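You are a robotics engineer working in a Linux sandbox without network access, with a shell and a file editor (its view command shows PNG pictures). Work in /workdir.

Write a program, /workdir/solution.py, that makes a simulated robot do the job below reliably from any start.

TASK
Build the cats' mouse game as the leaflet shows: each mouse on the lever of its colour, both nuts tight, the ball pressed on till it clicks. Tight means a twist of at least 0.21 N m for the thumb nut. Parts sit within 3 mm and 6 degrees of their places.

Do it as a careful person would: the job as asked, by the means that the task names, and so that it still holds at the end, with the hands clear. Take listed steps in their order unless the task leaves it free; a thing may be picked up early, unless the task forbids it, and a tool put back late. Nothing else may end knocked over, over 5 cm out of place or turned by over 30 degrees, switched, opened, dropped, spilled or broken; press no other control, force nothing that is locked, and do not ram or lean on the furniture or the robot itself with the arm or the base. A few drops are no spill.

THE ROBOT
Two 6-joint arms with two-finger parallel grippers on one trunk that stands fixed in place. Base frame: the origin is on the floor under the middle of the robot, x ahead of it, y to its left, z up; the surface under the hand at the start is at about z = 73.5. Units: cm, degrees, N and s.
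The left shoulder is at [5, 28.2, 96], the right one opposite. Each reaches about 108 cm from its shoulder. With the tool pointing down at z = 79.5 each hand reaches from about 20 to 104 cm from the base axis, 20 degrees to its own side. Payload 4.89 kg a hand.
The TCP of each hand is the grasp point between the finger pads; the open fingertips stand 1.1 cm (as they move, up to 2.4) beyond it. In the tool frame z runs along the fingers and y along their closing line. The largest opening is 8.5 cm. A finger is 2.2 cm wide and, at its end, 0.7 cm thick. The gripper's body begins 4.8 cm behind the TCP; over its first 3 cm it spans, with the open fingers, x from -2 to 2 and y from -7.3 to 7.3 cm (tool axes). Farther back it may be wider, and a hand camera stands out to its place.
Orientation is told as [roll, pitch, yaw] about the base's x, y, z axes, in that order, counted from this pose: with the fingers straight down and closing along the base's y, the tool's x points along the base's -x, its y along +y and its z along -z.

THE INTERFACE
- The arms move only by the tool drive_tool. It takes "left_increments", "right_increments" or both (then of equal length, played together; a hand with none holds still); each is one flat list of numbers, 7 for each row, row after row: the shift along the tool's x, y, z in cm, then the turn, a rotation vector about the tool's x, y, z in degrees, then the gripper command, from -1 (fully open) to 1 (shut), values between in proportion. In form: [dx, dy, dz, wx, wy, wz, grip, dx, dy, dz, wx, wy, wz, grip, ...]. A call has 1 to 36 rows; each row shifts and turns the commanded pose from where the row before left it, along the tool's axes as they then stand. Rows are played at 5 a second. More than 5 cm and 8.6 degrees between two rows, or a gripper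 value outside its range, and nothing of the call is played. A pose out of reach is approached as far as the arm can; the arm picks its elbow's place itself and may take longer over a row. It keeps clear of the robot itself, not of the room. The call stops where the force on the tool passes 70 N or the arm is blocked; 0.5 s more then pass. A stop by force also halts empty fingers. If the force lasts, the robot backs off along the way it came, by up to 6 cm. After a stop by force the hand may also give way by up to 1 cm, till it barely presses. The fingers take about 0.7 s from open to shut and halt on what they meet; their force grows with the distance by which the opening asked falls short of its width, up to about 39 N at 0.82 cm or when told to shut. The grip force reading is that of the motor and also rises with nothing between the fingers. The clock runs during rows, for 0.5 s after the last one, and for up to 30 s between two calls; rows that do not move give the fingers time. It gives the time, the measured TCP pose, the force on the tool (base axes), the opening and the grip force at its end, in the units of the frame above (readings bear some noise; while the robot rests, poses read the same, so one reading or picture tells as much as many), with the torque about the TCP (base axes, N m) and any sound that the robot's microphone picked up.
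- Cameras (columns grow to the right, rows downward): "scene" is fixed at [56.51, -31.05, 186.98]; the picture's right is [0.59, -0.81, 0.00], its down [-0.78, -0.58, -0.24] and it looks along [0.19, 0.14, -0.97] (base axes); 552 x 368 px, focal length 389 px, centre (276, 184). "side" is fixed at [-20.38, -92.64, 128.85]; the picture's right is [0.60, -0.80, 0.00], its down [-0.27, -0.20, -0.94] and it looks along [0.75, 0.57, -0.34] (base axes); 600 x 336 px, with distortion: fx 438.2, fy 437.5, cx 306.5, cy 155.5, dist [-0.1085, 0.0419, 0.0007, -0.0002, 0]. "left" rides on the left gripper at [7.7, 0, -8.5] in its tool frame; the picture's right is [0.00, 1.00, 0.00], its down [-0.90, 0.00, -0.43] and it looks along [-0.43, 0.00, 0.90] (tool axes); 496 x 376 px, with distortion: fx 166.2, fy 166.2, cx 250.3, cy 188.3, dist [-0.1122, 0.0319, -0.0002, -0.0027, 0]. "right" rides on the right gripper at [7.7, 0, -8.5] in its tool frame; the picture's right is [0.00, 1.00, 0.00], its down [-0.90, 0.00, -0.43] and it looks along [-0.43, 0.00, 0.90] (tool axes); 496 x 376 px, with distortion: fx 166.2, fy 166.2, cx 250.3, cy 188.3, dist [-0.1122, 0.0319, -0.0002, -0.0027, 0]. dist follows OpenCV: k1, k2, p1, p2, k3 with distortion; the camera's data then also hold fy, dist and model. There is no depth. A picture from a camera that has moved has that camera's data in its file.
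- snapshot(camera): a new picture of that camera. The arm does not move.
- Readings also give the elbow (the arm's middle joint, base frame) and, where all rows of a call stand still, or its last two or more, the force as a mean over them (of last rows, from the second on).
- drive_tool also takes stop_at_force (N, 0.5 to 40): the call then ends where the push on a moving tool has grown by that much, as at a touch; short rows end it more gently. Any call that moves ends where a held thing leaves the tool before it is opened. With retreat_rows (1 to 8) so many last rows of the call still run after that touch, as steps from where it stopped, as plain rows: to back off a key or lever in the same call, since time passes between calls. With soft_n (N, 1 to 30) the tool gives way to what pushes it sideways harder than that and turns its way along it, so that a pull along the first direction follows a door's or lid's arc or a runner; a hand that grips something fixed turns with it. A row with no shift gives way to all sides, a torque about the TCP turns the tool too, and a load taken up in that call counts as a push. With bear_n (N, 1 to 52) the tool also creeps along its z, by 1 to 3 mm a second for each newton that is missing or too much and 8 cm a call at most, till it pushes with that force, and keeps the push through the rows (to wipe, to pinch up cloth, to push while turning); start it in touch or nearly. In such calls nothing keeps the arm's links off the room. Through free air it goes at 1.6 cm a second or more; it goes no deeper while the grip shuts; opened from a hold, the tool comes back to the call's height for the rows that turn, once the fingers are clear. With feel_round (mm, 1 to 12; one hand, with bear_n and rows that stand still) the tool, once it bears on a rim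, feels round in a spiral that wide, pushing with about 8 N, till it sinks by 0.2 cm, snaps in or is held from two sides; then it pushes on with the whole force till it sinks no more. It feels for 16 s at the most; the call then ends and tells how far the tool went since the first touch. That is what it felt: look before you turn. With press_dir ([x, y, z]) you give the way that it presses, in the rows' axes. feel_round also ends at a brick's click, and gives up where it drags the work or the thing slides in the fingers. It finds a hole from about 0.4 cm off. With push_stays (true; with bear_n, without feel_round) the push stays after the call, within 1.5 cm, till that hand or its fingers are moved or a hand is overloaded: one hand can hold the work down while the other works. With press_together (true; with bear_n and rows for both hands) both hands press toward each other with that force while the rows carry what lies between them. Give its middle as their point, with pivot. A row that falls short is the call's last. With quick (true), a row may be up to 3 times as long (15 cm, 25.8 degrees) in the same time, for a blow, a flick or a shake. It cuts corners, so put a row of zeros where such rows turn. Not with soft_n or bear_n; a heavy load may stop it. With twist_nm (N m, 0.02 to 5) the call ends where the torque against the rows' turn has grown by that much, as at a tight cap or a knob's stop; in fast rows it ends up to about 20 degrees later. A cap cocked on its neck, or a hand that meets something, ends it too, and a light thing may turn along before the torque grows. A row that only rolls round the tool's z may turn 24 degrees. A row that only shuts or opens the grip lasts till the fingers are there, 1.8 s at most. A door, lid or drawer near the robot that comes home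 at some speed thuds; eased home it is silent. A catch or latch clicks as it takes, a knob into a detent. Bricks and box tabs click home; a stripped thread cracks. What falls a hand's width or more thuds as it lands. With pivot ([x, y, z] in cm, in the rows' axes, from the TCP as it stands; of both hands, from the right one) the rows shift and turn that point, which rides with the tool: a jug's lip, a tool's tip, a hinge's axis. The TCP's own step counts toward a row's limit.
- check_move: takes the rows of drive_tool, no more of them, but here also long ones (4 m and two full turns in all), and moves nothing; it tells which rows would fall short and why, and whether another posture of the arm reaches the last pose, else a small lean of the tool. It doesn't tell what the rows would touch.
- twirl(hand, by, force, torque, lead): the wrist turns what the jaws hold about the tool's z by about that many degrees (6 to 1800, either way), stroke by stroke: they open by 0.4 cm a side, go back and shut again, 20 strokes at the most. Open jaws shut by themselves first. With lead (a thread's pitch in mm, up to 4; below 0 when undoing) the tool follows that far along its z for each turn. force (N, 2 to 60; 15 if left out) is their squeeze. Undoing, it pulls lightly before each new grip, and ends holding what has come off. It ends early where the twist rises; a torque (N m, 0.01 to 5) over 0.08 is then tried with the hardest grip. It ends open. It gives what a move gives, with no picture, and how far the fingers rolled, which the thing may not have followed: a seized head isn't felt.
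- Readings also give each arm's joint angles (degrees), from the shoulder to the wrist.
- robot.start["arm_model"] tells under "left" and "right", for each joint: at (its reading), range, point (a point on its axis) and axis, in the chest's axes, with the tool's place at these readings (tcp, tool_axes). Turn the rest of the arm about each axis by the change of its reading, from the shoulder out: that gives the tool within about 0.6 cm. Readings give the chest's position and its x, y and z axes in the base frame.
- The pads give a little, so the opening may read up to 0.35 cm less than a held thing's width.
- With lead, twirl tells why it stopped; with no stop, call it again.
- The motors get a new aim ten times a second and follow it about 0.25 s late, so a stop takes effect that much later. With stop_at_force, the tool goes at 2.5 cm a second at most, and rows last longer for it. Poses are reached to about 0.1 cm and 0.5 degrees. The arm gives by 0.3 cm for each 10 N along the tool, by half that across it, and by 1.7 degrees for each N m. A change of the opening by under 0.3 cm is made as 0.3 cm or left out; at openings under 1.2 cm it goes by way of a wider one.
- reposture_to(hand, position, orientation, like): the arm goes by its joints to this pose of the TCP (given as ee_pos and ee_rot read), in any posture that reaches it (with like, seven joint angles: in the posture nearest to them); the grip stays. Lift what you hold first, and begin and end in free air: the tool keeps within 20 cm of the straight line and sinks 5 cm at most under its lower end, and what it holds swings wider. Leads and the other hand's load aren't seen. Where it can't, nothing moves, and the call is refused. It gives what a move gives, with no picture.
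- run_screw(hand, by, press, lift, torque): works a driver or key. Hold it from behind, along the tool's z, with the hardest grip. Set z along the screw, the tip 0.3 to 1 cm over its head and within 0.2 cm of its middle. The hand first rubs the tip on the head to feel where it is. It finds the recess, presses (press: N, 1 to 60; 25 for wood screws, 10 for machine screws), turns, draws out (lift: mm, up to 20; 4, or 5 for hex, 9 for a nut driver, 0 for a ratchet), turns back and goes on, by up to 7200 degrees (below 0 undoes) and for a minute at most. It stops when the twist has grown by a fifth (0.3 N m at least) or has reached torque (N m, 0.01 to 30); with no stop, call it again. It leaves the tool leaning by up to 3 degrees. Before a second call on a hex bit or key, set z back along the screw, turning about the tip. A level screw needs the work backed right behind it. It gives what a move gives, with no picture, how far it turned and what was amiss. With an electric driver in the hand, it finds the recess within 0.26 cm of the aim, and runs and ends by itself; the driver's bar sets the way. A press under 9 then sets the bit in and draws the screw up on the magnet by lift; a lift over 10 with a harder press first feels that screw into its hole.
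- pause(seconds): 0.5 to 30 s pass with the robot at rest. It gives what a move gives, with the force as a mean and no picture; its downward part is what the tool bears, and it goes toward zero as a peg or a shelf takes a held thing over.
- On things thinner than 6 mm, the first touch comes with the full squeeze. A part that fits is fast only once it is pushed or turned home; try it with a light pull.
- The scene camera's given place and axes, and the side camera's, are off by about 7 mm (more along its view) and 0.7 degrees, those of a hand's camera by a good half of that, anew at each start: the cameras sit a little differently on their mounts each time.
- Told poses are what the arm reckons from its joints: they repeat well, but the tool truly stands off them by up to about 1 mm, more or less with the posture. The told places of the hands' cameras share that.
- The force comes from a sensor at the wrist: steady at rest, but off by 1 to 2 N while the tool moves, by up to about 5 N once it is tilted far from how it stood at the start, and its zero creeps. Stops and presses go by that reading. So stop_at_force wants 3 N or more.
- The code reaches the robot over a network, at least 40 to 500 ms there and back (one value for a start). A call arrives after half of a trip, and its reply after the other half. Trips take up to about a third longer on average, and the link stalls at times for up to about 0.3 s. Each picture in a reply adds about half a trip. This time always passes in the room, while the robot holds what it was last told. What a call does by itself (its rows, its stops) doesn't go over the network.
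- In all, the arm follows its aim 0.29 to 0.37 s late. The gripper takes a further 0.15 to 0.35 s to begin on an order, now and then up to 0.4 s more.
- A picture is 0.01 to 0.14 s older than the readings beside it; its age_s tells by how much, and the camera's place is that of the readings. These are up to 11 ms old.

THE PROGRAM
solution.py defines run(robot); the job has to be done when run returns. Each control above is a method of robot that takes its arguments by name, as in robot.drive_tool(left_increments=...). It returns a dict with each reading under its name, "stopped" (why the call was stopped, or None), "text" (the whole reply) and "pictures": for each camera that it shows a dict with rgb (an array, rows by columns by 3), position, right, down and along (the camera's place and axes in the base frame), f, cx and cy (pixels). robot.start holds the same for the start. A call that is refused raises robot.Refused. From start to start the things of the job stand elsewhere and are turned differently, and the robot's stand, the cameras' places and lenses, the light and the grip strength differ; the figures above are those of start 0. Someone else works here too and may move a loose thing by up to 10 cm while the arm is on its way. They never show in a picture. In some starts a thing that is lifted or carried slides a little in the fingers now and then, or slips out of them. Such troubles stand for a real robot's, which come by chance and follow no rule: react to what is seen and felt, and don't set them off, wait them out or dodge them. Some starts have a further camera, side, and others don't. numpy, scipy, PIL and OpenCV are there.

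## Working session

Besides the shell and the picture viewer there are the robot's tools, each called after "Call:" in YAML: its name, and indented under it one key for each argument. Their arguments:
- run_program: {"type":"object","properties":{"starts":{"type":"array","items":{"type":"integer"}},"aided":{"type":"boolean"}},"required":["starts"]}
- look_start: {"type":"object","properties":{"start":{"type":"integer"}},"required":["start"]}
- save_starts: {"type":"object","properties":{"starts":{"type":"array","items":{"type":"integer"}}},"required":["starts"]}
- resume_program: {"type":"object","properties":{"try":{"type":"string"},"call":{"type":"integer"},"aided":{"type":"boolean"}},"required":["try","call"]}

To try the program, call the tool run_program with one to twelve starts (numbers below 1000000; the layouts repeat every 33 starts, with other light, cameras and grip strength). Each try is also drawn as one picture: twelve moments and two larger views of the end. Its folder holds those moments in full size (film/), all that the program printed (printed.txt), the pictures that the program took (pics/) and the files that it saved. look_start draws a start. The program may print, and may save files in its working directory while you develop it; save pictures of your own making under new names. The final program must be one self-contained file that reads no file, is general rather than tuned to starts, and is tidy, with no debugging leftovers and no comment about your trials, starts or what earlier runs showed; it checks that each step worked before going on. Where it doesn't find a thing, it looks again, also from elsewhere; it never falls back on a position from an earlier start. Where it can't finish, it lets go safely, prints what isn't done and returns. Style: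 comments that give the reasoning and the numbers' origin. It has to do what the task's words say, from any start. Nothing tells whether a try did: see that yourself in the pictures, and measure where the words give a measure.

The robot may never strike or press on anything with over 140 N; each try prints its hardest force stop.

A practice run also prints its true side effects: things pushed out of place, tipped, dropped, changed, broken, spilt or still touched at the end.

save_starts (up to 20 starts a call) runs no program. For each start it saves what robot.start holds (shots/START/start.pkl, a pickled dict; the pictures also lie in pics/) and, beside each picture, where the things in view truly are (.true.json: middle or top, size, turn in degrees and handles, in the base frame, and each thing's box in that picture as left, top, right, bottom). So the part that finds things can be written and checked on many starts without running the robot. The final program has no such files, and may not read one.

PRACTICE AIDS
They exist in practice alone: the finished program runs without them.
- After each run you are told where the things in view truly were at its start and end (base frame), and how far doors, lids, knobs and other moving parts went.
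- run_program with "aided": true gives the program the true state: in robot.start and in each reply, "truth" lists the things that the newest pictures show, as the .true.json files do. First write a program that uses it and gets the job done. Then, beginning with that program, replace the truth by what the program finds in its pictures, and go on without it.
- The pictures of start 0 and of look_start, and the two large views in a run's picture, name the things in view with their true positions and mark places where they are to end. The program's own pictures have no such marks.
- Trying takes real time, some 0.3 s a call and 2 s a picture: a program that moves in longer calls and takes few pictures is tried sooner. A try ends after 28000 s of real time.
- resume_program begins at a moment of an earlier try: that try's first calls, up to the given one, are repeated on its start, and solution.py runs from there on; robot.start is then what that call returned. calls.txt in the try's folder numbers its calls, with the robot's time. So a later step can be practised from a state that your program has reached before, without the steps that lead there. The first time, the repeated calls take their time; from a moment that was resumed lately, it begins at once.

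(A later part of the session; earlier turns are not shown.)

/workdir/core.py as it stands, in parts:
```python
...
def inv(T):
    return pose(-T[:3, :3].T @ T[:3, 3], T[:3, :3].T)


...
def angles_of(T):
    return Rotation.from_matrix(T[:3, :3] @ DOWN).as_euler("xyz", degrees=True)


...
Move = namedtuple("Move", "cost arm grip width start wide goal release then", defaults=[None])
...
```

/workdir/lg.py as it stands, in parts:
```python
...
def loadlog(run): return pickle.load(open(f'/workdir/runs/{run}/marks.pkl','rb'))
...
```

Call:
run_program:
  starts: [78,79,81,82,83,85]
  aided: true

```text
start 78: the program ran to its end; ended at 2197 s after 824 calls; force stops 0; side effects: none; picture: runs/036_start78/film.png
truly, at the start (base frame, cm): beech base middle [93.7, 2.0, 83.8], turned -90.0 degrees; red lever middle [96.0, 33.8, 75.7], turned -90.0 degrees; red mouse middle [84.3, -19.8, 76.6], turned 124.0 degrees; yellow lever middle [96.0, 26.3, 75.7], turned -90.0 degrees; yellow mouse middle [78.0, 37.3, 76.6], turned -146.0 degrees; green lever middle [96.0, -22.3, 75.7], turned -90.0 degrees; green mouse middle [74.8, -40.8, 76.6], turned 0.0 degrees; blue lever middle [97.7, -28.4, 75.7], turned -92.0 degrees; blue mouse middle [70.2, 27.7, 75.7], turned -53.0 degrees; keeper bar middle [93.8, 46.4, 75.0], turned -7.0 degrees; back wall middle [93.0, -37.5, 77.1], turned 0.0 degrees; side block middle [69.1, 19.4, 76.2], turned -161.0 degrees; side block middle [79.4, 19.8, 77.1], turned 0.0 degrees; cheese lid middle [77.1, 1.4, 75.0], turned -90.0 degrees; beige sisal drum middle [76.0, 28.0, 76.4], turned -90.0 degrees; teal sisal drum middle [68.5, -15.3, 75.5], turned 91.0 degrees
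truly, at the end (base frame, cm): beech base middle [78.7, 1.4, 83.8], turned -93.0 degrees; red lever middle [77.8, 13.4, 78.6], turned -93.0 degrees; red mouse middle [83.9, 13.0, 80.7], turned -91.0 degrees; yellow lever middle [77.5, 8.4, 78.6], turned -93.0 degrees; yellow mouse middle [83.6, 8.1, 80.7], turned -92.0 degrees; green lever middle [77.2, 3.5, 78.6], turned -93.0 degrees; green mouse middle [83.3, 3.1, 80.7], turned -91.0 degrees; blue lever middle [76.9, -1.5, 78.6], turned -94.0 degrees; blue mouse middle [83.0, -1.9, 80.7], turned -95.0 degrees; keeper bar middle [76.0, 6.0, 79.7], turned -93.0 degrees; back wall middle [87.6, 5.4, 78.6], turned 87.0 degrees; side block middle [82.8, -5.7, 78.6], turned 86.0 degrees; side block middle [84.2, 16.9, 78.6], turned -94.0 degrees; cheese lid middle [83.5, 5.6, 82.0], turned -93.0 degrees; beige sisal drum middle [76.0, 28.0, 76.4], turned -90.0 degrees; teal sisal drum middle [84.8, -48.2, 75.5], turned 60.0 degrees
Setback: the base is not where it was.
Setback: the base was not where it had been.
Setback: the brass nut is caught.
Setback: the brass nut is caught.
Setback: the brass nut is caught.
Setback: the brass nut was not found.
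Setback: the brass nut is caught.
Setback: the brass nut is caught.
Setback: the brass nut is caught.
Setback: the brass nut is caught.
Setback: the brass nut is caught.
Setback: the brass nut is caught.
Stopped, as there were too many setbacks. Not built in: brass nut, beige drum, teal drum, beige drum, teal drum, pink ball

start 79: the program ran to its end; ended at 1695 s after 668 calls; force stops 0; side effects: none; picture: runs/036_start79/film.png
truly, at the start (base frame, cm): beech base middle [88.7, -13.0, 83.8], turned -90.0 degrees; red lever middle [91.0, 18.8, 75.7], turned -90.0 degrees; red mouse middle [79.5, -37.5, 76.6], turned 144.0 degrees; yellow lever middle [91.0, 11.3, 75.7], turned -90.0 degrees; yellow mouse middle [66.6, 37.6, 75.7], turned 10.0 degrees; green lever middle [91.0, -37.3, 75.7], turned -90.0 degrees; green mouse middle [81.9, -47.3, 76.6], turned -137.0 degrees; blue lever middle [97.6, -45.3, 75.7], turned 98.0 degrees; blue mouse middle [64.5, 16.1, 75.7], turned -49.0 degrees; keeper bar middle [88.0, 26.5, 75.0], turned 0.0 degrees; back wall middle [88.0, -52.5, 77.1], turned 0.0 degrees; side block middle [68.9, 4.8, 77.1], turned 0.0 degrees; side block middle [74.4, 4.8, 77.1], turned 0.0 degrees; cheese lid middle [72.1, -13.6, 75.0], turned -90.0 degrees; beige sisal drum middle [71.0, 13.0, 76.4], turned -90.0 degrees; teal sisal drum middle [63.7, -24.7, 75.5], turned 40.0 degrees
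truly, at the end (base frame, cm): beech base middle [80.2, -13.3, 83.8], turned -91.0 degrees; red lever middle [78.7, -1.3, 78.6], turned -91.0 degrees; red mouse middle [84.9, -1.4, 80.7], turned -93.0 degrees; yellow lever middle [78.6, -6.2, 78.6], turned -90.0 degrees; yellow mouse middle [84.8, -6.3, 80.7], turned -91.0 degrees; green lever middle [78.5, -11.2, 78.6], turned -91.0 degrees; green mouse middle [84.7, -11.3, 80.7], turned -89.0 degrees; blue lever middle [78.5, -16.2, 78.6], turned -91.0 degrees; blue mouse middle [84.7, -16.4, 80.7], turned -91.0 degrees; keeper bar middle [77.3, -8.7, 79.7], turned -91.0 degrees; back wall middle [88.8, -8.8, 78.6], turned 89.0 degrees; side block middle [84.6, -20.2, 78.6], turned 88.0 degrees; side block middle [85.0, 2.4, 78.6], turned -91.0 degrees; cheese lid middle [84.7, -8.8, 82.0], turned -91.0 degrees; beige sisal drum middle [78.0, -27.2, 77.9], turned -60.0 degrees; teal sisal drum middle [78.1, -27.2, 81.9], turned 54.0 degrees
Setback: the brass nut is not where it was.
The game is built.

start 81: the program ran to its end; ended at 2098 s after 876 calls; force stops 0; side effects: none; picture: runs/036_start81/film.png
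truly, at the start (base frame, cm): beech base middle [88.7, -8.0, 83.8], turned -90.0 degrees; red lever middle [91.0, 23.8, 75.7], turned -90.0 degrees; red mouse middle [64.4, -17.2, 75.7], turned -14.0 degrees; yellow lever middle [91.0, 16.3, 75.7], turned -90.0 degrees; yellow mouse middle [88.9, 41.1, 74.8], turned 5.0 degrees; green lever middle [91.0, -32.3, 75.7], turned -90.0 degrees; green mouse middle [76.7, -40.3, 76.6], turned -171.0 degrees; blue lever middle [91.0, -39.8, 75.7], turned -90.0 degrees; blue mouse middle [79.5, 23.9, 76.6], turned 58.0 degrees; keeper bar middle [88.0, 31.5, 75.0], turned 0.0 degrees; back wall middle [96.4, -48.3, 77.1], turned -13.0 degrees; side block middle [63.6, 35.7, 76.2], turned -37.0 degrees; side block middle [74.4, 9.8, 77.1], turned 0.0 degrees; cheese lid middle [72.1, -8.6, 75.0], turned -90.0 degrees; beige sisal drum middle [71.0, 18.0, 76.4], turned -90.0 degrees; teal sisal drum middle [64.2, -26.1, 76.0], turned 144.0 degrees
truly, at the end (base frame, cm): beech base middle [77.4, -8.8, 83.8], turned -89.0 degrees; red lever middle [75.5, 3.1, 78.6], turned -89.0 degrees; red mouse middle [81.7, 3.3, 80.7], turned -89.0 degrees; yellow lever middle [75.6, -1.8, 78.6], turned -89.0 degrees; yellow mouse middle [81.8, -1.6, 80.7], turned -87.0 degrees; green lever middle [75.6, -6.8, 78.6], turned -89.0 degrees; green mouse middle [81.8, -6.7, 80.7], turned -87.0 degrees; blue lever middle [75.8, -11.7, 78.6], turned -89.0 degrees; blue mouse middle [82.0, -11.5, 80.7], turned -90.0 degrees; keeper bar middle [74.3, -4.3, 79.7], turned 91.0 degrees; back wall middle [85.9, -4.1, 78.6], turned 91.0 degrees; side block middle [81.5, 7.1, 78.6], turned -88.0 degrees; side block middle [82.0, -15.5, 78.6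], turned -89.0 degrees; cheese lid middle [81.8, -4.1, 82.0], turned -89.0 degrees; beige sisal drum middle [71.0, 18.0, 76.4], turned -90.0 degrees; teal sisal drum middle [87.6, -58.2, 75.5], turned 128.0 degrees
Setback: the brown keeper does not sit in its place.
Setback: the brown keeper was not gripped as planned.
Setback: the base is not where it was.
Setback: the brass nut is caught.
Setback: the brass nut is caught.
Setback: the brass nut is caught.
Setback: the brass nut is caught.
Setback: the brass nut is caught.
Setback: the brass nut is caught.
Setback: the brass nut is caught.
Setback: the brass nut is caught.
Setback: the brass nut is caught.
Setback: the brass nut is caught.
Setback: the brass nut is caught.
Stopped, as there were too many setbacks. Not built in: brass nut, brass nut, beige drum, teal drum, beige drum, teal drum, pink ball

start 82: the program ran to its end; ended at 1868 s after 664 calls; force stops 0; side effects: none; picture: runs/036_start82/film.png
truly, at the start (base frame, cm): beech base middle [88.7, 2.0, 83.8], turned -90.0 degrees; red lever middle [91.0, 33.8, 75.7], turned -90.0 degrees; red mouse middle [62.2, -43.2, 75.7], turned 11.0 degrees; yellow lever middle [91.0, 26.3, 75.7], turned -90.0 degrees; yellow mouse middle [72.5, 43.3, 76.6], turned 81.0 degrees; green lever middle [91.0, -22.3, 75.7], turned -90.0 degrees; green mouse middle [64.3, -32.4, 75.7], turned 179.0 degrees; blue lever middle [91.0, -29.8, 75.7], turned -90.0 degrees; blue mouse middle [86.0, 54.2, 75.7], turned -106.0 degrees; keeper bar middle [88.0, 41.5, 75.0], turned 0.0 degrees; back wall middle [88.0, -37.5, 77.1], turned 0.0 degrees; side block middle [63.2, 19.7, 76.2], turned -21.0 degrees; side block middle [64.2, 1.1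, 76.8], turned 61.0 degrees; cheese lid middle [72.1, 1.4, 75.0], turned -90.0 degrees; beige sisal drum middle [71.0, 28.0, 76.4], turned -90.0 degrees; teal sisal drum middle [63.8, -13.7, 75.5], turned 159.0 degrees
truly, at the end (base frame, cm): beech base middle [79.8, 2.0, 83.8], turned -90.0 degrees; red lever middle [78.0, 13.9, 78.6], turned -90.0 degrees; red mouse middle [84.2, 14.0, 80.7], turned -91.0 degrees; yellow lever middle [78.1, 9.0, 78.6], turned -90.0 degrees; yellow mouse middle [84.3, 9.0, 80.7], turned -91.0 degrees; green lever middle [78.1, 3.9, 78.6], turned -90.0 degrees; green mouse middle [84.2, 3.9, 80.7], turned -90.0 degrees; blue lever middle [78.1, -1.0, 78.6], turned -90.0 degrees; blue mouse middle [84.4, -0.9, 80.7], turned -90.0 degrees; keeper bar middle [76.7, 6.4, 79.7], turned -90.0 degrees; back wall middle [88.3, 6.5, 78.6], turned 90.0 degrees; side block middle [84.2, 17.8, 78.6], turned -90.0 degrees; side block middle [84.3, -4.7, 78.6], turned -90.0 degrees; cheese lid middle [84.3, 6.6, 82.0], turned -89.0 degrees; beige sisal drum middle [77.9, -12.0, 85.9], turned -135.0 degrees; teal sisal drum middle [77.8, -12.1, 81.9], turned 144.0 degrees
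Setback: the cheese lid is not where it was.
Setback: the pink ball is not in the fingers.
The game is built.

start 83: the program ran to its end; ended at 2010 s after 837 calls; force stops 0; side effects: none; picture: runs/036_start83/film.png
truly, at the start (base frame, cm): beech base middle [93.7, -18.0, 83.8], turned -90.0 degrees; red lever middle [96.0, 13.8, 75.7], turned -90.0 degrees; red mouse middle [69.1, -30.8, 75.7], turned -152.0 degrees; yellow lever middle [96.0, 6.3, 75.7], turned -90.0 degrees; yellow mouse middle [75.3, 24.2, 76.6], turned 11.0 degrees; green lever middle [93.7, -41.9, 75.7], turned -108.0 degrees; green mouse middle [69.7, -50.5, 75.7], turned -20.0 degrees; blue lever middle [96.0, -49.8, 75.7], turned -90.0 degrees; blue mouse middle [83.2, 6.3, 76.6], turned -90.0 degrees; keeper bar middle [93.0, 21.5, 75.0], turned 0.0 degrees; back wall middle [95.0, -56.1, 77.1], turned 10.0 degrees; side block middle [73.9, -0.2, 77.1], turned 0.0 degrees; side block middle [68.5, -13.7, 76.2], turned -44.0 degrees; cheese lid middle [77.1, -18.6, 75.0], turned -90.0 degrees; beige sisal drum middle [72.8, 35.2, 75.5], turned 156.0 degrees; teal sisal drum middle [69.4, -42.0, 76.0], turned 126.0 degrees
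truly, at the end (base frame, cm): beech base middle [81.1, -18.0, 83.8], turned -88.0 degrees; red lever middle [78.9, -6.0, 78.6], turned -87.0 degrees; red mouse middle [85.1, -5.8, 80.7], turned -88.0 degrees; yellow lever middle [79.2, -11.1, 78.6], turned -88.0 degrees; yellow mouse middle [85.4, -10.8, 80.7], turned -88.0 degrees; green lever middle [79.4, -16.0, 78.6], turned -88.0 degrees; green mouse middle [85.6, -15.8, 80.7], turned -86.0 degrees; blue lever middle [79.6, -21.0, 78.6], turned -88.0 degrees; blue mouse middle [85.8, -20.8, 80.7], turned -88.0 degrees; keeper bar middle [77.9, -13.6, 79.7], turned -88.0 degrees; back wall middle [89.5, -13.2, 78.6], turned 92.0 degrees; side block middle [85.0, -1.9, 78.6], turned 92.0 degrees; side block middle [85.9, -24.5, 78.6], turned 93.0 degrees; cheese lid middle [85.5, -13.2, 82.0], turned -88.0 degrees; beige sisal drum middle [72.8, 35.2, 75.5], turned 156.0 degrees; teal sisal drum middle [69.4, -42.0, 76.0], turned 126.0 degrees
Setback: a nut did not get tight.
Setback: the brass nut is caught.
Setback: the brass nut is caught.
Setback: the brass nut is caught.
Setback: the brass nut was not found.
Setback: the brass nut was not found.
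Setback: the brass nut was not found.
Setback: the brass nut was not found.
Setback: the brass nut was not found.
Setback: the brass nut was not found.
Setback: the brass nut was not found.
Setback: the brass nut was not found.
Stopped, as there were too many setbacks. Not built in: brass nut, brass nut, beige drum, teal drum, beige drum, teal drum, pink ball

start 85: the program ran to its end; ended at 1903 s after 724 calls; force stops 0; side effects: none; picture: runs/036_start85/film.png
truly, at the start (base frame, cm): beech base middle [88.7, -8.0, 83.8], turned -90.0 degrees; red lever middle [91.0, 23.8, 75.7], turned -90.0 degrees; red mouse middle [69.1, -32.6, 76.6], turned -76.0 degrees; yellow lever middle [91.0, 16.3, 75.7], turned -90.0 degrees; yellow mouse middle [76.3, 36.4, 76.6], turned 130.0 degrees; green lever middle [91.0, -32.3, 75.7], turned -90.0 degrees; green mouse middle [75.6, -49.1, 76.6], turned -121.0 degrees; blue lever middle [91.0, -39.8, 75.7], turned -90.0 degrees; blue mouse middle [84.3, 36.5, 76.6], turned 5.0 degrees; keeper bar middle [88.0, 31.5, 75.0], turned 0.0 degrees; back wall middle [92.6, -49.9, 77.1], turned -23.0 degrees; side block middle [63.5, -12.1, 76.2], turned -45.0 degrees; side block middle [63.7, -3.8, 76.2], turned 144.0 degrees; cheese lid middle [72.1, -8.6, 75.0], turned -90.0 degrees; beige sisal drum middle [71.0, 18.0, 76.4], turned -90.0 degrees; teal sisal drum middle [62.9, -22.5, 75.5], turned -71.0 degrees
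truly, at the end (base frame, cm): beech base middle [78.1, -8.0, 83.8], turned -90.0 degrees; red lever middle [76.4, 3.9, 78.6], turned -90.0 degrees; red mouse middle [82.6, 3.9, 80.7], turned -85.0 degrees; yellow lever middle [76.4, -1.0, 78.6], turned -90.0 degrees; yellow mouse middle [82.5, -1.1, 80.7], turned -90.0 degrees; green lever middle [76.4, -6.0, 78.6], turned -90.0 degrees; green mouse middle [82.6, -6.1, 80.7], turned -89.0 degrees; blue lever middle [76.4, -11.0, 78.6], turned -89.0 degrees; blue mouse middle [82.6, -10.8, 80.7], turned -90.0 degrees; keeper bar middle [75.1, -3.6, 79.7], turned -90.0 degrees; back wall middle [86.6, -3.6, 78.6], turned 90.0 degrees; side block middle [82.6, -14.9, 78.6], turned 90.0 degrees; side block middle [82.6, 7.7, 78.6], turned 90.0 degrees; cheese lid middle [82.6, -3.6, 82.0], turned -90.0 degrees; beige sisal drum middle [76.0, -22.0, 85.9], turned -120.0 degrees; teal sisal drum middle [76.0, -22.1, 81.9], turned -72.0 degrees
Setback: the fingers met something beside the beech base.
Setback: the green lever is not in the fingers.
Setback: the beige drum is not in the fingers.
The game is built.
```

```bash
cd /workdir; for s in 78 81 83; do echo "--- $s"; n=$(grep -n "step ('lid'" runs/036_start$s/log.txt | head -1 | cut -d: -f1); sed -n "$n,\$p" runs/036_start$s/log.txt | head -56 | grep -v "plan \|draw in" | cut -c1-200; done
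```

```text
--- 78
[383] ===== step ('lid', 'cheese') t=913
[387] holds cheese lid [ 82.61 -58.25  74.12] [  3.2  -60.21  -0.48] merit 0.90 lean 0 flat True
[390] take cheese lid right angles [ 0.04 -4.74 -0.34] shift [0.01 0.03 0.01] 0.1deg merit 0.92
[393]    width 5.61 5.6 off [ 0.02 -0.07 -0.01] [-0.04  0.26 -0.06] F [0.1 1.1 0.1] None
[396]    line up [ 0.43  0.02 -1.59] [ 0.41  0.75 -0.39] held [-0.01  0.08 -0.03] [-0.03  0.4   0.16] base -0.04 [-0.11  0.44 -0.47] sup [0.77 0.66]
[398]    line up [-0.03 -0.03 -0.07] [ 0.18  0.2  -0.03] held [-0.01  0.08 -0.03] [-0.02  0.42  0.16] base -0.08 [ 0.06  0.72 -0.52] sup [0.76 0.67]
[400]    lower 4 [0.05 0.08 0.2 ] F [-0.1  1.4  0.8] M [-0.26 -0.08  0.08] True
[403]    seated [0.01 0.08 0.16] [-0.51 -0.89  0.25] off 0.34 sup 0.84 0.70 base [79.44  1.96 74.31] [ 0.14  0.62 -0.48]
[407]    seated [-0.03  0.02  0.04] [-0.06 -0.16  0.07] off 0.07 sup 0.83 0.66 base [79.58  1.95 74.42] [ 0.04  0.49 -0.22]
[407] ===== step ('nut', 'brass') t=965
[412] holds brass nut [84.38 40.14 75.15] [ 4.64 38.2   0.74] merit 0.93 lean 0 flat True
[415] take brass nut left angles [-0.01 -0.04 15.  ] shift [-0.01  0.04  0.01] 0.0deg merit 0.94
[418]    width 2.79 2.8 off [ 0.03 -0.07 -0.04] [ 0.11 -0.34 -0.1 ] F [0.3 0.5 0.4] None
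[422]    line up [-0.01 -0.08 -1.32] [0.07 0.15 0.24] held [ 0.    0.06 -0.11] [ 0.04 -0.38  0.  ] base 0.12 [ 0.08  0.32 -0.08] sup [0.78 0.8 ]
[424]    line up [ 0.07  0.   -0.09] [ 0.05  0.08 -0.2 ] held [ 0.02  0.06 -0.13] [ 0.05 -0.43  0.  ] base 0.14 [ 0.08  0.24 -0.08] sup [0.79 0.82]
[428]    thread [0. 0. 0.] 0.82 [-0.17  0.01  0.72]
[432]    nut [ 4.39 15.82 10.01] 0.87 [-0.1  -0.01  0.36]
[434]    twirl [-0.11  0.03  0.18] [  -0.3    0.3 -160.7] ['fingers rolled: 1060.0', 'strokes: 7']
[437]    nut [ 4.46 15.8   9.58] 0.86 [-0.03 -0.02  0.35]
[439]    twirl [-0.06  0.03 -0.05] [ -0.4   1.1 -29.6] ['fingers rolled: 953.0', 'strokes: 8', 'stopped: the twist at the wrist rose to the torque asked for']
[443]    seated [-0.06  0.05  0.08] [ 0.41 -0.18  0.01] off 0.12 sup 0.87 0.79 base [79.64  1.96 74.52] [ 0.09  0.26 -0.14]
[443] ===== step ('nut', 'brass') t=1178
[448] holds brass nut [ 69.85 -28.76  74.24] [ -9.72 -30.74  -0.28] merit 0.83 lean 0 flat True
[451] take brass nut right angles [-0.02  0.   -0.  ] shift [-0.01  0.02  0.01] 0.0deg merit 0.85
[454]    width 2.73 2.8 off [-0.03  0.02 -0.08] [-0.38 -0.1  -0.1 ] F [-0.7  1.   0.6] None
[459]    line up [ 0.01 -0.05 -1.61] [-0.15  0.39  0.12] held [-0.03  0.08 -0.  ] [ 0.03 -0.06  0.  ] base 0.05 [-0.1   0.3  -0.29] sup [0.74 0.84]
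[461]    line up [-0.04  0.    0.01] [-0.23 -0.31  0.15] held [-0.02  0.08 -0.01] [ 0.01 -0.06  0.  ] base 0.05 [-0.11  0.32 -0.26] sup [0.74 0.85]
[465]    thread [0. 0. 0.] 0.76 [ 0.2  -0.28  0.68]
[469] SETBACK the base is not where it was
[474] base [76.29  1.54 74.55] [-0.91  0.04  0.57] [0.35 0.37 0.28 0.29 0.33 0.32]
[503] base [78.77  1.39 74.5 ] [-0.06  0.4  -2.55] [0.8]
[503] SETBACK the base was not where it had been
[508] base [78.83  1.34 74.52] [-0.05 -0.03 -2.77] [0.86]
[508] ===== step ('nut', 'brass') t=1324
[515] base [78.93  1.41 74.44] [-0.16  0.07 -2.7 ] [0.8]
[521] base [78.92  1.41 74.44] [-0.19  0.15 -2.72] [0.8]
[521] holds brass nut [83.09 -5.54 84.08] [ 4.47 -6.78  9.63] merit 0.91 lean 0 flat False
[524] take brass nut right angles [ 0.34 -0.31 60.3 ] shift [-0.02  0.01 -0.  ] 0.6deg merit 0.90
[527]    width 2.69 2.8 off [ 0.04  0.02 -0.02] [-0.24  0.09  0.  ] F [-1.1  1.5  0.6] None
[531] SETBACK the brass nut is caught
[536] base [78.84  1.37 74.46] [ 0.08  0.2  -2.59] [0.86]
[536] ===== step ('nut', 'brass') t=1400
[543] base [78.88  1.42 74.46] [-0.01  0.22 -2.69] [0.84]
[549] base [78.88  1.38 74.43] [-0.2   0.07 -2.77] [0.82]
[549] holds brass nut [83.07 -5.56 84.11] [ 4.51 -6.77  9.67] merit 0.84 lean 0 flat False
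[552] take brass nut right angles [  0.07  -0.17 -29.7 ] shift [ 0.01  0.01 -0.01] 0.1deg merit 0.93
[555]    width 2.69 2.8 off [-0.01 -0.02 -0.01] [-0.07  0.23 -0.1 ] F [-2.1 -1.6  0.3] None
[559] SETBACK the brass nut is caught
[564] base [78.86  1.36 74.47] [-0.21  0.11 -2.58] [0.86]
[564] ===== step ('nut', 'brass') t=1476
[571] base [78.91  1.38 74.43] [-0.16  0.02 -2.8 ] [0.84]
--- 81
[485] ===== step ('lid', 'cheese') t=1145
[489] holds cheese lid [ 77.57 -68.21  74.13] [  0.63 -59.91  -0.66] merit 0.91 lean 0 flat True
[492] take cheese lid right angles [-0.04  0.   -0.08] shift [0.   0.02 0.02] 0.0deg merit 0.93
[495]    width 5.59 5.6 off [-0.05  0.05 -0.03] [-0.16  0.2   0.08] F [-0.7 -0.7 -0.3] None
[498]    line up [-0.21  0.08 -1.67] [ 0.21 -0.05  0.72] held [ 0.02  0.06 -0.09] [-0.15  0.2   0.14] base 0.01 [-0.41  0.01 -0.78] sup [0.82 0.66]
[500]    line up [-0.03  0.03 -0.07] [-0.42 -0.09 -0.1 ] held [ 0.02  0.07 -0.09] [-0.19  0.23  0.13] base -0.02 [-0.57  0.02 -0.73] sup [0.82 0.66]
[502]    lower 4 [ 0.06 -0.05  0.16] F [-0.8 -0.8  0. ] M [ 0.09 -0.05  0.  ] True
[505]    seated [ 0.06 -0.02  0.08] [0.57 0.1  0.1 ] off 0.22 sup 0.83 0.78 base [77.92 -8.28 74.44] [-0.47 -0.06 -0.73]
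[505] ===== step ('nut', 'brass') t=1186
[509] holds brass nut [ 77.13 -49.89  75.15] [ -0.26 -41.62   0.37] merit 0.92 lean 0 flat True
[512] take brass nut right angles [ 0.   -0.03 -0.  ] shift [-0.01  0.02  0.  ] 0.0deg merit 0.96
[515]    width 2.81 2.8 off [ 0.   -0.05 -0.02] [-0.1  -0.13  0.1 ] F [-0.8 -0.7 -0.4] None
[519]    line up [ 0.38  0.21 -1.47] [0.04 0.35 0.26] held [ 0.01  0.07 -0.06] [-0.02 -0.28 -0.  ] base 0.11 [-0.27 -0.08 -0.69] sup [0.68 0.86]
[521]    line up [ 0.09 -0.    0.01] [ 0.05  0.17 -0.17] held [ 0.02  0.07 -0.08] [-0.02 -0.25 -0.  ] base 0.13 [-0.23  0.19 -0.68] sup [0.71 0.85]
[525]    thread [0. 0. 0.] 0.84 [ 0.25 -0.15  0.73]
[529] SETBACK the base is not where it was
[533] base [77.41 -8.75 74.5 ] [0.06 0.07 0.97] [0.81]
[533] ===== step ('nut', 'brass') t=1245
[540] base [77.34 -8.78 74.51] [-0.33  0.67  0.94] [0.73]
[546] base [77.46 -8.78 74.48] [-0.1   0.05  1.01] [0.72]
[546] holds brass nut [81.7   7.01 84.07] [ 4.51 15.7   9.62] merit 0.86 lean 2 flat False
[549] take brass nut left angles [-0.94  0.82 14.79] shift [0.   0.02 0.  ] 0.7deg merit 0.90
[552]    width 2.69 2.8 off [ 0.05  0.   -0.05] [0.04 0.03 0.11] F [0.1 1.1 1.2] None
[556] SETBACK the brass nut is caught
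[561] base [77.39 -8.76 74.51] [-0.25 -0.25  1.06] [0.84]
[561] ===== step ('nut', 'brass') t=1313
[568] base [77.37 -8.73 74.49] [-0.17  0.64  1.08] [0.74]
[574] base [77.44 -8.75 74.48] [-0.21 -0.13  1.06] [0.72]
[574] holds brass nut [81.66  7.08 84.08] [ 4.54 15.72  9.65] merit 0.82 lean 1 flat False
[577] take brass nut left angles [ -0.1   -1.34 -45.08] shift [ 0.02  0.01 -0.01] 0.3deg merit 0.89
[580]    width 2.69 2.8 off [ 0.01  0.   -0.01] [-0.19 -0.14  0.28] F [-2.2  0.5  0.8] None
[584] SETBACK the brass nut is caught
[589] base [77.31 -8.73 74.51] [-0.15  0.06  1.  ] [0.82]
[589] ===== step ('nut', 'brass') t=1381
[596] base [77.41 -8.67 74.48] [ 0.   -0.08  1.23] [0.7]
[602] base [77.35 -8.76 74.48] [-0.3   0.6   1.14] [0.73]
[602] holds brass nut [81.62  7.08 84.09] [ 4.48 15.7   9.74] merit 0.87 lean 1 flat False
[605] take brass nut left angles [  0.02  -1.29 -90.21] shift [ 0.01 -0.    0.  ] 0.3deg merit 0.91
[608]    width 2.81 2.8 off [-0.04  0.01  0.03] [0.18 0.01 0.01] F [-0.6  1.4  0.8] None
[612] SETBACK the brass nut is caught
[617] base [77.32 -8.71 74.52] [-0.15 -0.09  0.96] [0.84]
[617] ===== step ('nut', 'brass') t=1447
[624] base [77.42 -8.68 74.47] [0.02 0.06 1.21] [0.7]
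[630] base [77.35 -8.75 74.48] [-0.29  0.45  1.14] [0.71]
[630] holds brass nut [81.61  7.08 84.07] [ 4.5 15.7  9.7] merit 0.86 lean 2 flat False
[630] nudge brass nut ('left', array([81.61,  7.08, 87.2 ]), array([0., 0., 0.]), array([1.47, 0.29, 0.  ]))
[633]    touch [ 0.07  0.15 -0.07] [0.1 2.2 0.9]
[634]    press [ 0.07  0.15 -0.07] [-0.2  2.3  2.8]
[635]    slid [ 1.28  0.33 -0.07] [1.4 1.7 2.2] stopped in row 5 (left hand): the force on the tool changed by as much as was asked; the commanded pose now lies on the row's line, as far along as the 
[642] base [77.36 -8.68 74.47] [-0.03  0.08  1.11] [0.69]
[642] holds brass nut [81.6   7.15 84.04] [ 4.53 15.74  9.59] merit 0.83 lean 1 flat False
[645] take brass nut left angles [ 0.31 -0.51 50.25] shift [ 0.01  0.01 -0.01] 0.2deg merit 0.89
[648]    width 2.75 2.8 off [ 0.    0.02 -0.06] [-0.11  0.09  0.05] F [-2.3  3.4  0.6] None
--- 83
[402] ===== step ('lid', 'cheese') t=991
[406] holds cheese lid [ 82.49 -77.93  74.13] [  0.45 -60.2   -0.69] merit 0.92 lean 0 flat True
[409] take cheese lid right angles [0.43 0.16 0.42] shift [0.01 0.03 0.02] 0.3deg merit 0.96
[412]    width 5.59 5.6 off [ 0.    0.02 -0.07] [-0.43 -0.24 -0.12] F [-0.3 -0.7  1.9] None
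[415]    line up [ 0.12 -0.12 -1.99] [-0.62 -0.29 -0.13] held [-0.05  0.09 -0.08] [ 0.05 -0.29  0.  ] base 0.02 [-0.26  0.25  0.16] sup [0.81 0.67]
[417]    line up [-0.09  0.05 -0.06] [ 0.13  0.35 -0.11] held [-0.05  0.09 -0.08] [ 0.03 -0.29 -0.  ] base -0.03 [-0.23  0.3   0.17] sup [0.8  0.68]
[419]    lower 4 [ 0.13 -0.04  0.29] F [ 0.6 -0.6  1.4] M [0.16 0.04 0.  ] True
[422]    seated [ 0.07 -0.    0.03] [ 0.31 -0.22 -0.06] off 0.14 sup 0.85 0.78 base [ 81.68 -17.76  74.45] [-0.34  0.11  0.31]
[422] ===== step ('nut', 'brass') t=1035
[427] holds brass nut [87.56 29.15 74.27] [ 6.13 46.88  0.11] merit 0.86 lean 0 flat True
[430] take brass nut left angles [  0.01  -0.04 -75.  ] shift [ 0.02 -0.01  0.02] 0.0deg merit 0.88
[433]    width 2.81 2.8 off [ 0.03 -0.06  0.04] [ 0.29 -0.04  0.3 ] F [-0.5  0.   0.2] None
[437]    line up [ 0.38 -0.27 -1.51] [0.3  0.79 0.11] held [-0.02  0.08 -0.1 ] [ 0.02 -0.31  0.  ] base 0.12 [0.01 0.51 0.41] sup [0.71 0.86]
[439]    line up [ 0.07 -0.05  0.02] [ 0.19  0.15 -0.31] held [-0.01  0.08 -0.11] [-0.  -0.3  0. ] base 0.13 [0.04 0.58 0.39] sup [0.72 0.86]
[443]    thread [0. 0. 0.] 1.24 [ 0.45 -0.04  0.77]
[447]    nut [ 4.3  15.7  10.09] 0.82 [-0.72 -0.4   0.29]
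[449]    twirl [-0.3  -0.13  0.02] [  -1.    -0.8 -171. ] ['fingers rolled: 1070.0', 'strokes: 7']
[452]    nut [ 3.77 15.49  9.27] 0.3 [-1.33 -0.3   0.02]
[453] SETBACK a nut did not get tight
[458] base [ 81.15 -17.95  74.51] [-0.03 -0.04  1.78] [0.78]
[458] ===== step ('nut', 'brass') t=1185
[464] base [ 81.1  -17.95  74.51] [-0.17  0.28  1.92] [0.74]
[470] base [ 81.11 -17.9   74.53] [-0.2   0.1   1.93] [0.82]
[470] holds brass nut [85.04 -2.03 83.71] [ 4.44 15.7   9.24] merit 0.89 lean 0 flat False
[476] take brass nut left angles [-0.93 -5.71  2.61] shift [-0.02  0.01  0.24] 0.9deg merit 0.90
[479]    width 2.75 2.8 off [-0.08  0.08 -0.01] [-0.38 -0.11 -0.11] F [ 0. -2.  0.] None
[483] SETBACK the brass nut is caught
[488] base [ 81.1  -17.92  74.52] [-0.14  0.18  1.94] [0.84]
[488] ===== step ('nut', 'brass') t=1261
[494] base [ 81.08 -17.89  74.49] [-0.16  0.37  2.11] [0.8]
[500] base [ 81.08 -17.87  74.53] [-0.21  0.42  2.11] [0.8]
[500] holds brass nut [85.02 -1.95 83.73] [ 4.46 15.73  9.28] merit 0.89 lean 0 flat False
[503] take brass nut right angles [ 0.17 -5.46 17.79] shift [-0.01 -0.    0.02] 0.4deg merit 0.88
[506]    width 2.81 2.8 off [0.01 0.06 0.  ] [-0.15  0.24  0.21] F [ 1.1 -2.7  2.2] None
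[510] SETBACK the brass nut is caught
[514] base [ 81.07 -17.89  74.51] [-0.1  -0.04  2.06] [0.86]
[514] ===== step ('nut', 'brass') t=1316
[520] base [ 81.05 -17.89  74.51] [-0.15  0.26  2.27] [0.8]
[526] base [ 81.01 -17.86  74.55] [-0.21  0.43  2.18] [0.8]
[526] holds brass nut [84.92 -1.96 83.76] [ 4.44 15.71  9.29] merit 0.88 lean 1 flat False
[532] take brass nut left angles [  0.78  -5.13 -72.46] shift [ 0.04 -0.    0.15] 1.1deg merit 0.90
[535]    width 2.81 2.8 off [-0.07  0.01  0.04] [ 0.12 -0.23 -0.05] F [-3.5  2.4  0.1] None
[539] SETBACK the brass nut is caught
[544] base [ 81.08 -17.88  74.53] [-0.07 -0.02  2.11] [0.79]
[544] ===== step ('nut', 'brass') t=1394
[550] base [ 81.04 -17.85  74.55] [-0.22  0.29  2.28] [0.77]
[556] base [ 81.05 -17.86  74.54] [-0.12  0.43  2.36] [0.8]
[556] holds brass nut [84.9  -1.93 83.75] [ 4.43 15.74  9.27] merit 0.91 lean 1 flat False
[556] nudge brass nut ('right', array([84.9 , -1.93, 86.87]), array([0., 0., 0.]), array([-5.88,  1.17,  0.  ]))
[559]    touch [ 0.    0.02 -0.03] [ 0.1 -0.4  2.4]
[560]    press [ 0.    0.02 -0.03] [ 0.1 -0.4  4. ]
[561]    slid [-5.76  1.2  -0.2 ] [ 0.2 -0.6  1.1] None
[568] base [ 81.05 -17.86  74.52] [-0.16  0.14  2.29] [0.76]
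```

```bash
cd /workdir; cat > tmp/u9.py <<'E'
import sys,glob,os; sys.path.insert(0,'/workdir')
from lg import *
for r in sorted(sum((glob.glob(f'runs/{p}_start*') for p in sys.argv[1:]),[])):
    M,L=loadlog(os.path.basename(r))
    for c,st in sorted(M.items()):
        if st['name']=='hover' and st['step'][0]=='nut':
            m=Move(*st['move']); print(r,c,m.arm,round(m.cost,2),inv(m.grip)[:3,3],angles_of(m.goal@m.grip))
E
python3 tmp/u9.py 036; python3 lg.py 036_start78 460 470 40; python3 lg.py 036_start83 440 453 40;  python3 lg.py 036_start81 521 529 40
```

```text
runs/036_start78 418 0 0.02 [0.  0.  1.6] [ 0.04  0.49 -0.22]
runs/036_start78 455 1 2.27 [-0.75  0.    1.6 ] [ 0.16  0.23 14.86]
runs/036_start79 405 0 0.07 [0.  0.  1.6] [ -0.18   0.41 -30.91]
runs/036_start79 487 1 0.26 [0.  0.  1.6] [ 0.23 -0.02 74.14]
runs/036_start81 515 1 3.4 [-0.75  0.    1.6 ] [-0.38  0.29 44.26]
runs/036_start82 423 0 0.09 [0.  0.  1.6] [ 0.07  0.37 30.37]
runs/036_start82 474 1 0.23 [0.  0.  1.6] [ 0.56  0.36 75.52]
runs/036_start83 433 0 3.52 [-0.75  0.    1.85] [ -0.35  -0.08 -29.69]
runs/036_start85 497 0 0.12 [0.  0.  1.6] [ -0.62   0.11 -45.19]
runs/036_start85 534 1 0.06 [0.  0.  1.6] [ 0.36  0.26 -0.03]
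460 drive r 2 [-0.02 -0.05  1.61  0.15  0.39 -0.12] {} t1219.8 [83.45 -4.89 86.83] [ 0.2  0.7 -0.3] w 2.73 F [-0.8  1.1  0.1]  
461 snap right
462 drive r 1 [ 0.04  0.   -0.01  0.23 -0.31 -0.14] {} t1221.8 [83.38 -4.91 86.87] [-0.2  0.4  0.2] w 2.73 F [-0.6  1.2 -0.1]  
463 drive r 2 [ 0.01 -0.    0.2   0.    0.    0.  ] {} t1223.1 [83.37 -4.93 86.65] [-0.2  0.4  0.2] w 2.73 F [-1.   0.9 -0.1]  
464 drive r 7 [-0.01  0.01  1.2   0.    0.    0.  ] {'stop_at_force': 4} t1225.2 [83.34 -4.86 85.86] [-0.2  0.5  0.2] w 2.73 F [-1.3  2.3  0.4] stopped in row 6 (right hand): the force 
465 drive r 18 [  0.     0.     0.    -1.31   0.52 149.99] {'bear_n': 5} t1229.7 [83.55 -5.2  85.78] [   0.2    0.9 -149.7] w 2.73 F [ 1.7 -5.9  3.7]  
466 drive r 2 [0. 0. 0. 0. 0. 0.] {} t1231.9 [83.55 -5.21 85.78] [   0.2    0.9 -149.8] w 3.57 F [0.1 1.2 0. ]  
467 drive r 1 [ 0.  0.  0. -0.  0.  0.] {} t1233.0 [83.55 -5.21 85.78] [   0.2    0.9 -149.8] w 3.57 F [0.2 1.4 0. ]  
468 drive r 18 [   0.      0.      0.      2.11   -0.68 -149.96] {} t1237.7 [83.33 -5.07 85.43] [0.  0.8 0.3] w 3.63 F [-2.4 -3.   0.3]  
469 snap right
470 drive r 26 [ 35.62 -40.83 -20.31  -0.    -0.8    0.3 ] {} t1244.7 [ 47.83 -45.76 106.05] [ 0.3 -0.2  0.1] w 3.57 F [-0.1  1.1  0.1]  
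440 drive l 1 [-0.07 -0.05 -0.03 -0.2   0.15  0.31] {} t1075.4 [85.57 -2.01 87.16] [-0.2  0.7 -0.1] w 2.81 F [-0.1 -0.6 -0.4]  
441 drive l 2 [ 0.01  0.    0.2   0.    0.   -0.  ] {} t1076.7 [85.56 -2.02 86.93] [-0.2  0.8 -0.1] w 2.81 F [-0.2 -0.3 -0.1]  
442 drive l 7 [-0.02 -0.    1.2   0.    0.    0.  ] {'stop_at_force': 4} t1078.5 [85.57 -2.06 86.67] [-0.2  0.7 -0.1] w 2.81 F [-0.2 -0.5 -0.1] stopped in row 5 (left hand): the force  
443 drive l 18 [  0.     0.     0.    -1.83   0.52 149.99] {'bear_n': 5} t1083.0 [85.94 -2.05 86.2 ] [  -0.2    1.4 -149.9] w 2.81 F [ 7.8 -1.4  4.1]  
444 drive l 2 [0. 0. 0. 0. 0. 0.] {} t1085.1 [85.94 -2.04 86.2 ] [  -0.2    1.4 -150. ] w 3.67 F [-0.8 -0.3  0.8]  
445 drive l 1 [-0.13 -0.22 -0.    0.    0.   -0.  ] {} t1086.2 [85.34 -1.95 85.95] [  -0.6    0.8 -150. ] w 3.67 F [-0.4  0.3  0.2]  
446 drive l 18 [   0.      0.      0.      1.66   -0.34 -149.78] {} t1090.7 [85.39 -1.96 85.97] [ 0.   1.  -0.1] w 3.67 F [0.  0.  0.5]  
447 snap left
448 drive l 1 [ 0.02 -0.32 -0.    0.    0.   -0.  ] {} t1092.4 [85.36 -2.25 85.92] [ 0.   1.  -0.3] w 3.67 F [-0.3  0.3  0. ]  
449 twirl l 1 [0 0 0 0 0 0] {'hand': 'left', 'by': 1800, 'lead': 1.25, 'torque': 0.3} t1158.8 [85.19 -2.14 85.45] [  -1.    -0.8 -171. ] w 4.17 F [-0.3 -0.4  0.1]  
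450 drive l 2 [0. 0. 0. 0. 0. 0.] {} t1160.3 [85.19 -2.14 85.45] [  -1.    -0.8 -171. ] w 3.64 F [-0.2 -0.2 -0.1]  
451 drive l 21 [   0.      0.      0.     -0.78    0.58 -170.8 ] {} t1165.4 [85.17 -2.06 85.51] [0.1 0.8 0. ] w 3.64 F [-0.3  0.  -0.3]  
452 snap left
453 drive l 4 [ 0.09  0.01 -5.    0.   -0.   -0.  ] {} t1167.6 [85.   -1.99 89.84] [ 0.   0.6 -0.2] w 3.64 F [-0.3  0.1 -0.4]  
521 snap right
522 drive r 1 [-0.09 -0.   -0.01 -0.06  0.17  0.17] {} t1220.4 [82.01  7.46 86.81] [-0.3  0.4 -0.3] w 2.81 F [-0.5 -1.1 -0.9]  
523 drive r 2 [ 0.   -0.01  0.2  -0.    0.   -0.  ] {} t1221.6 [81.99  7.47 86.66] [-0.3  0.4 -0.3] w 2.81 F [-0.6 -1.1 -0.9]  
524 drive r 7 [-0.01  0.01  1.2   0.    0.    0.  ] {'stop_at_force': 4} t1223.5 [81.97  7.44 85.94] [-0.4  0.4 -0.3] w 2.81 F [0.3 0.4 0. ] stopped in row 6 (right hand): the force 
525 drive r 18 [  0.     0.     0.    -1.05   1.05 149.99] {'bear_n': 5} t1228.0 [82.25  7.39 85.83] [  -0.4    0.9 -150.2] w 2.81 F [ 7.8 -1.6  2.5]  
526 drive r 2 [0. 0. 0. 0. 0. 0.] {} t1229.8 [82.24  7.39 85.83] [  -0.4    0.8 -150.2] w 3.67 F [-0.5 -0.4 -0.8]  
527 drive r 1 [ 0.  0.  0. -0.  0. -0.] {} t1230.8 [82.24  7.38 85.82] [  -0.4    0.8 -150.2] w 3.67 F [-0.7 -0.9 -0.9]  
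528 drive r 18 [   0.      0.      0.      1.77   -1.46 -150.28] {} t1235.1 [81.95  7.51 85.54] [-0.5  0.8  0.3] w 3.67 F [ 0.1 -1.  -0.2]  
529 snap right
```

```bash
cd /workdir; grep -B9 -A22 "keeper does not sit" runs/036_start81/log.txt | grep -v "plan " | cut -c1-220; echo; grep -B4 -A8 "met something" runs/036_start85/log.txt | cut -c1-200; echo; grep -B3 -A5 "is not where it was" runs/036_start79/log.txt runs/036_start82/log.txt -h | cut -c1-170; grep -h "take red mouse" runs/036_start85/log.txt | cut -c1-150; grep -A8 "take red mouse" runs/036_start85/log.txt | tail -8 | cut -c1-200
```

```text
[190] take brown keeper left angles [ 0.07 -0.18 -0.24] shift [-0.01  0.02 -0.02] 0.2deg merit 0.85
[193]    width 2.4 2.4 off [-0.01 -0.05 -0.05] [-0.07 -0.18 -0.06] F [0.6 0.8 1.8] None
[195]    line up [ 0.03 -0.05 -1.61] [-0.01 -0.7  -0.32] held [-0.08  0.05 -0.03] [ 0.03  0.18 -0.08] base 0.05 [ 0.01 -0.26 -0.57] sup [0.66 0.65]
[197]    line up [0.12 0.09 0.05] [ 0.06 -0.28  0.25] held [-0.11  0.05 -0.04] [ 0.04  0.23 -0.04] base 0.01 [ 0.11 -0.45 -0.54] sup [0.66 0.63]
[199]    lower 4 [0.04 0.02 1.48] F [ 0.2  0.9 -0.6] M [-0.18  0.01  0.01] True
[200]    lower 10 [0.08 0.03 0.12] F [0.5 1.  0.6] M [-0.16  0.05  0.  ] True
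[203]    seated [ 0.13 -0.16  0.21] [ 3.28 -0.03 -0.45] off 0.98 sup 0.53 0.66 base [78.59 -8.31 74.44] [ 0.34 -0.3  -0.35]
[207]    seated [ 0.14 -0.24  0.12] [ 5.56 -0.9  -0.11] off 1.40 sup 0.49 0.65 base [78.51 -8.3  74.52] [-0.1   0.04 -0.45]
[207] SETBACK the brown keeper does not sit in its place
[212] base [78.42 -8.26 74.46] [ 0.02 -0.17 -0.57] [0.82]
[212] ===== step ('keeper', 'brown') t=478
[214] fell in? brown keeper 0.2135561223111331
[220] base [78.43 -8.26 74.51] [-0.17 -0.11 -0.46] [0.78]
[233] base [78.47 -8.35 74.52] [-0.32 -0.4  -0.6 ] [0.66]
[239] base [78.5  -8.32 74.48] [-0.1  -0.19 -0.51] [0.67]
[239] holds brown keeper [75.72  5.49 81.04] [-2.88 13.77  6.59] merit 0.61 lean 7 flat False
[242] take brown keeper left angles [  1.38   2.15 -90.54] shift [ 0.02 -0.02  0.  ] 0.3deg merit 0.87
[245]    width 2.4 2.4 off [ 0.01 -0.03  0.04] [0.12 0.05 0.24] F [-0.1  0.8  1.2] None
[248]    set down [0.08 0.05 0.06] True
[254] holds brown keeper [93.31 20.03 75.52] [14.56 28.48  1.03] merit 0.55 lean 26 flat False
[257] take brown keeper left angles [ 22.66  -2.14 -76.01] shift [-0.01 -0.24  0.16] 3.7deg merit 0.70
[260]    width 0.0 2.4 off [0.01 0.07 0.06] [ 0.05 -0.21  0.14] F [-1.1  0.9  0.5] None
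[262] SETBACK the brown keeper was not gripped as planned
[267] base [78.42 -8.26 74.47] [-0.05 -0.24 -0.42] [0.81]
[267] ===== step ('keeper', 'brown') t=635
[278] holds brown keeper [93.64 19.92 74.96] [15.02 28.28  0.44] merit 0.77 lean 0 flat True
[281] take brown keeper left angles [ -0.11  -0.   -75.3 ] shift [ 0.02 -0.   -0.01] 0.2deg merit 0.93
[284]    width 2.4 2.4 off [-0.02 -0.03 -0.1 ] [-0.09  0.1   0.  ] F [-0.4  1.4  1.1] None
[286]    line up [ 0.03  0.08 -1.54] [ 0.51 -0.52  0.08] held [-0.01  0.04 -0.01] [0.03 0.76 0.15] base 0.06 [-0.37 -0.44 -0.77] sup [0.65 0.75]

[88]    width 5.6 5.6 off [ 0.04 -0.09  0.01] [ 0.04  0.15 -0.26] F [ 0.  -1.   0.1] None
[90]    set down [-0.   -0.03  0.04] True
[96] base [88.59 -7.98 74.47] [-0.12 -0.02 -0.09] [0.76]
[99] take beech base right angles [-0.12 -0.02 -0.07] shift [0.03 0.02 0.02] 0.0deg merit 0.83
[102] SETBACK the fingers met something beside the beech base
[106] base [88.59 -8.   74.49] [-0.09 -0.05 -0.13] [0.75]
[106] ===== step ('lever', 'red') t=264
[116] base [88.6  -8.03 74.51] [-0.12 -0.11  0.01] [0.78]
[119] take beech base right angles [-0.06  0.1  89.99] shift [-0.02  0.03  0.01] 0.1deg merit 0.86
[122]    width 2.39 2.4 off [-0.12  0.02  0.01] [-0.24 -0.2   0.12] F [ 1.4 -0.1  0.4] None
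[123]    drag beech base None [ 5.5 -0.2 -0.1]
[129] base [77.96 -7.98 74.47] [-0.15  0.04 -0.23] [0.71]
[134] holds red lever [90.75 23.83 75.71] [12.66 31.86  1.33] merit 0.81 lean 0 flat True

[435] holds brass nut [ 75.69 -46.46  75.13] [ -3.91 -33.35   0.86] merit 0.94 lean 0 flat True
[435] plan brass nut [ 75.69 -46.46  75.13] merit 0.94 lean 0 flat True 0.1
[438] take brass nut right angles [ -0.01  -0.02 -15.  ] shift [-0.01 -0.02 -0.01] 0.0deg merit 0.14
[438] SETBACK the brass nut is not where it was
[442] base [ 80.18 -13.21  74.42] [-0.01 -0.21 -1.12] [0.8]
[442] ===== step ('nut', 'brass') t=1085
[476] base [ 80.1  -13.23  74.4 ] [ 0.08  0.21 -0.86] [0.82]
[480] holds brass nut [ 72.46 -51.29  75.14] [ -7.08 -38.17   0.76] merit 0.95 lean 0 flat True
[480] plan brass nut [ 72.46 -51.29  75.14] merit 0.95 lean 0 flat True 0.3
--
[59]    set down [-0.02  0.03  0.12] True
[66] holds cheese lid [72.07  1.49 75.02] [-16.59  -0.49   0.62] merit 0.95 lean 0 flat True
[72] take cheese lid right angles [-0.15 -0.3  90.27] shift [-0.02 -0.11 -0.01] 0.4deg merit 0.28
[72] SETBACK the cheese lid is not where it was
[77] base [88.67  2.07 74.51] [ 0.15 -0.    0.04] [0.81]
[77] ===== step ('lever', 'red') t=205
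[93] holds cheese lid [73.21  9.04 75.04] [-15.46   6.99   0.52] merit 0.96 lean 0 flat True
[99] take cheese lid right angles [-0.19  0.04 90.34] shift [-0.09 -0.1  -0.01] 0.2deg merit 0.94
[102]    width 5.59 5.6 off [-0.02 -0.08 -0.06] [ 0.19 -0.26 -0.04] F [-0.8 -0.1  1.9] None
[277] take red mouse right angles [ -0.04  -0.18 -62.  ] shift [ 0.04 -0.01  0.  ] 0.1deg merit 0.86
[280]    width 2.68 2.7 off [0.   0.07 0.  ] [ 0.05 -0.08  0.1 ] F [ 1.2 -1.  -0.1] None
[280]    draw in [13.88 -1.83  0.6 ] 1.21 3.02
[283]    line up [-0.14 -0.07 -1.81] [-0.07  0.03  0.04] held [-0.08  0.06 -0.05] [0.26 0.15 0.  ] base 0.06 [ 0.07  0.13 -0.13] sup [0.64 0.8  0.79]
[285]    line up [ 0.07 -0.02  0.08] [0.01 0.04 0.06] held [-0.08  0.06 -0.04] [0.36 0.13 0.  ] base 0.06 [ 0.12  0.26 -0.11] sup [0.63 0.74 0.76]
[287]    lower 4 [ 0.03 -0.05  1.5 ] F [0.5 0.2 1.3] M [0.04 0.08 0.  ] True
[288]    lower 10 [ 0.01 -0.06  0.1 ] F [ 0.1 -0.9  9. ] M [0.02 0.32 0.  ] False
[291]    seated [-0.03  0.1   0.14] [-0.21 -0.49  0.2 ] off 0.20 sup 0.65 0.67 base [77.96 -8.04 74.45] [ 0.11  0.42 -0.29]
[291] ===== step ('mouse', 'yellow') t=678
```

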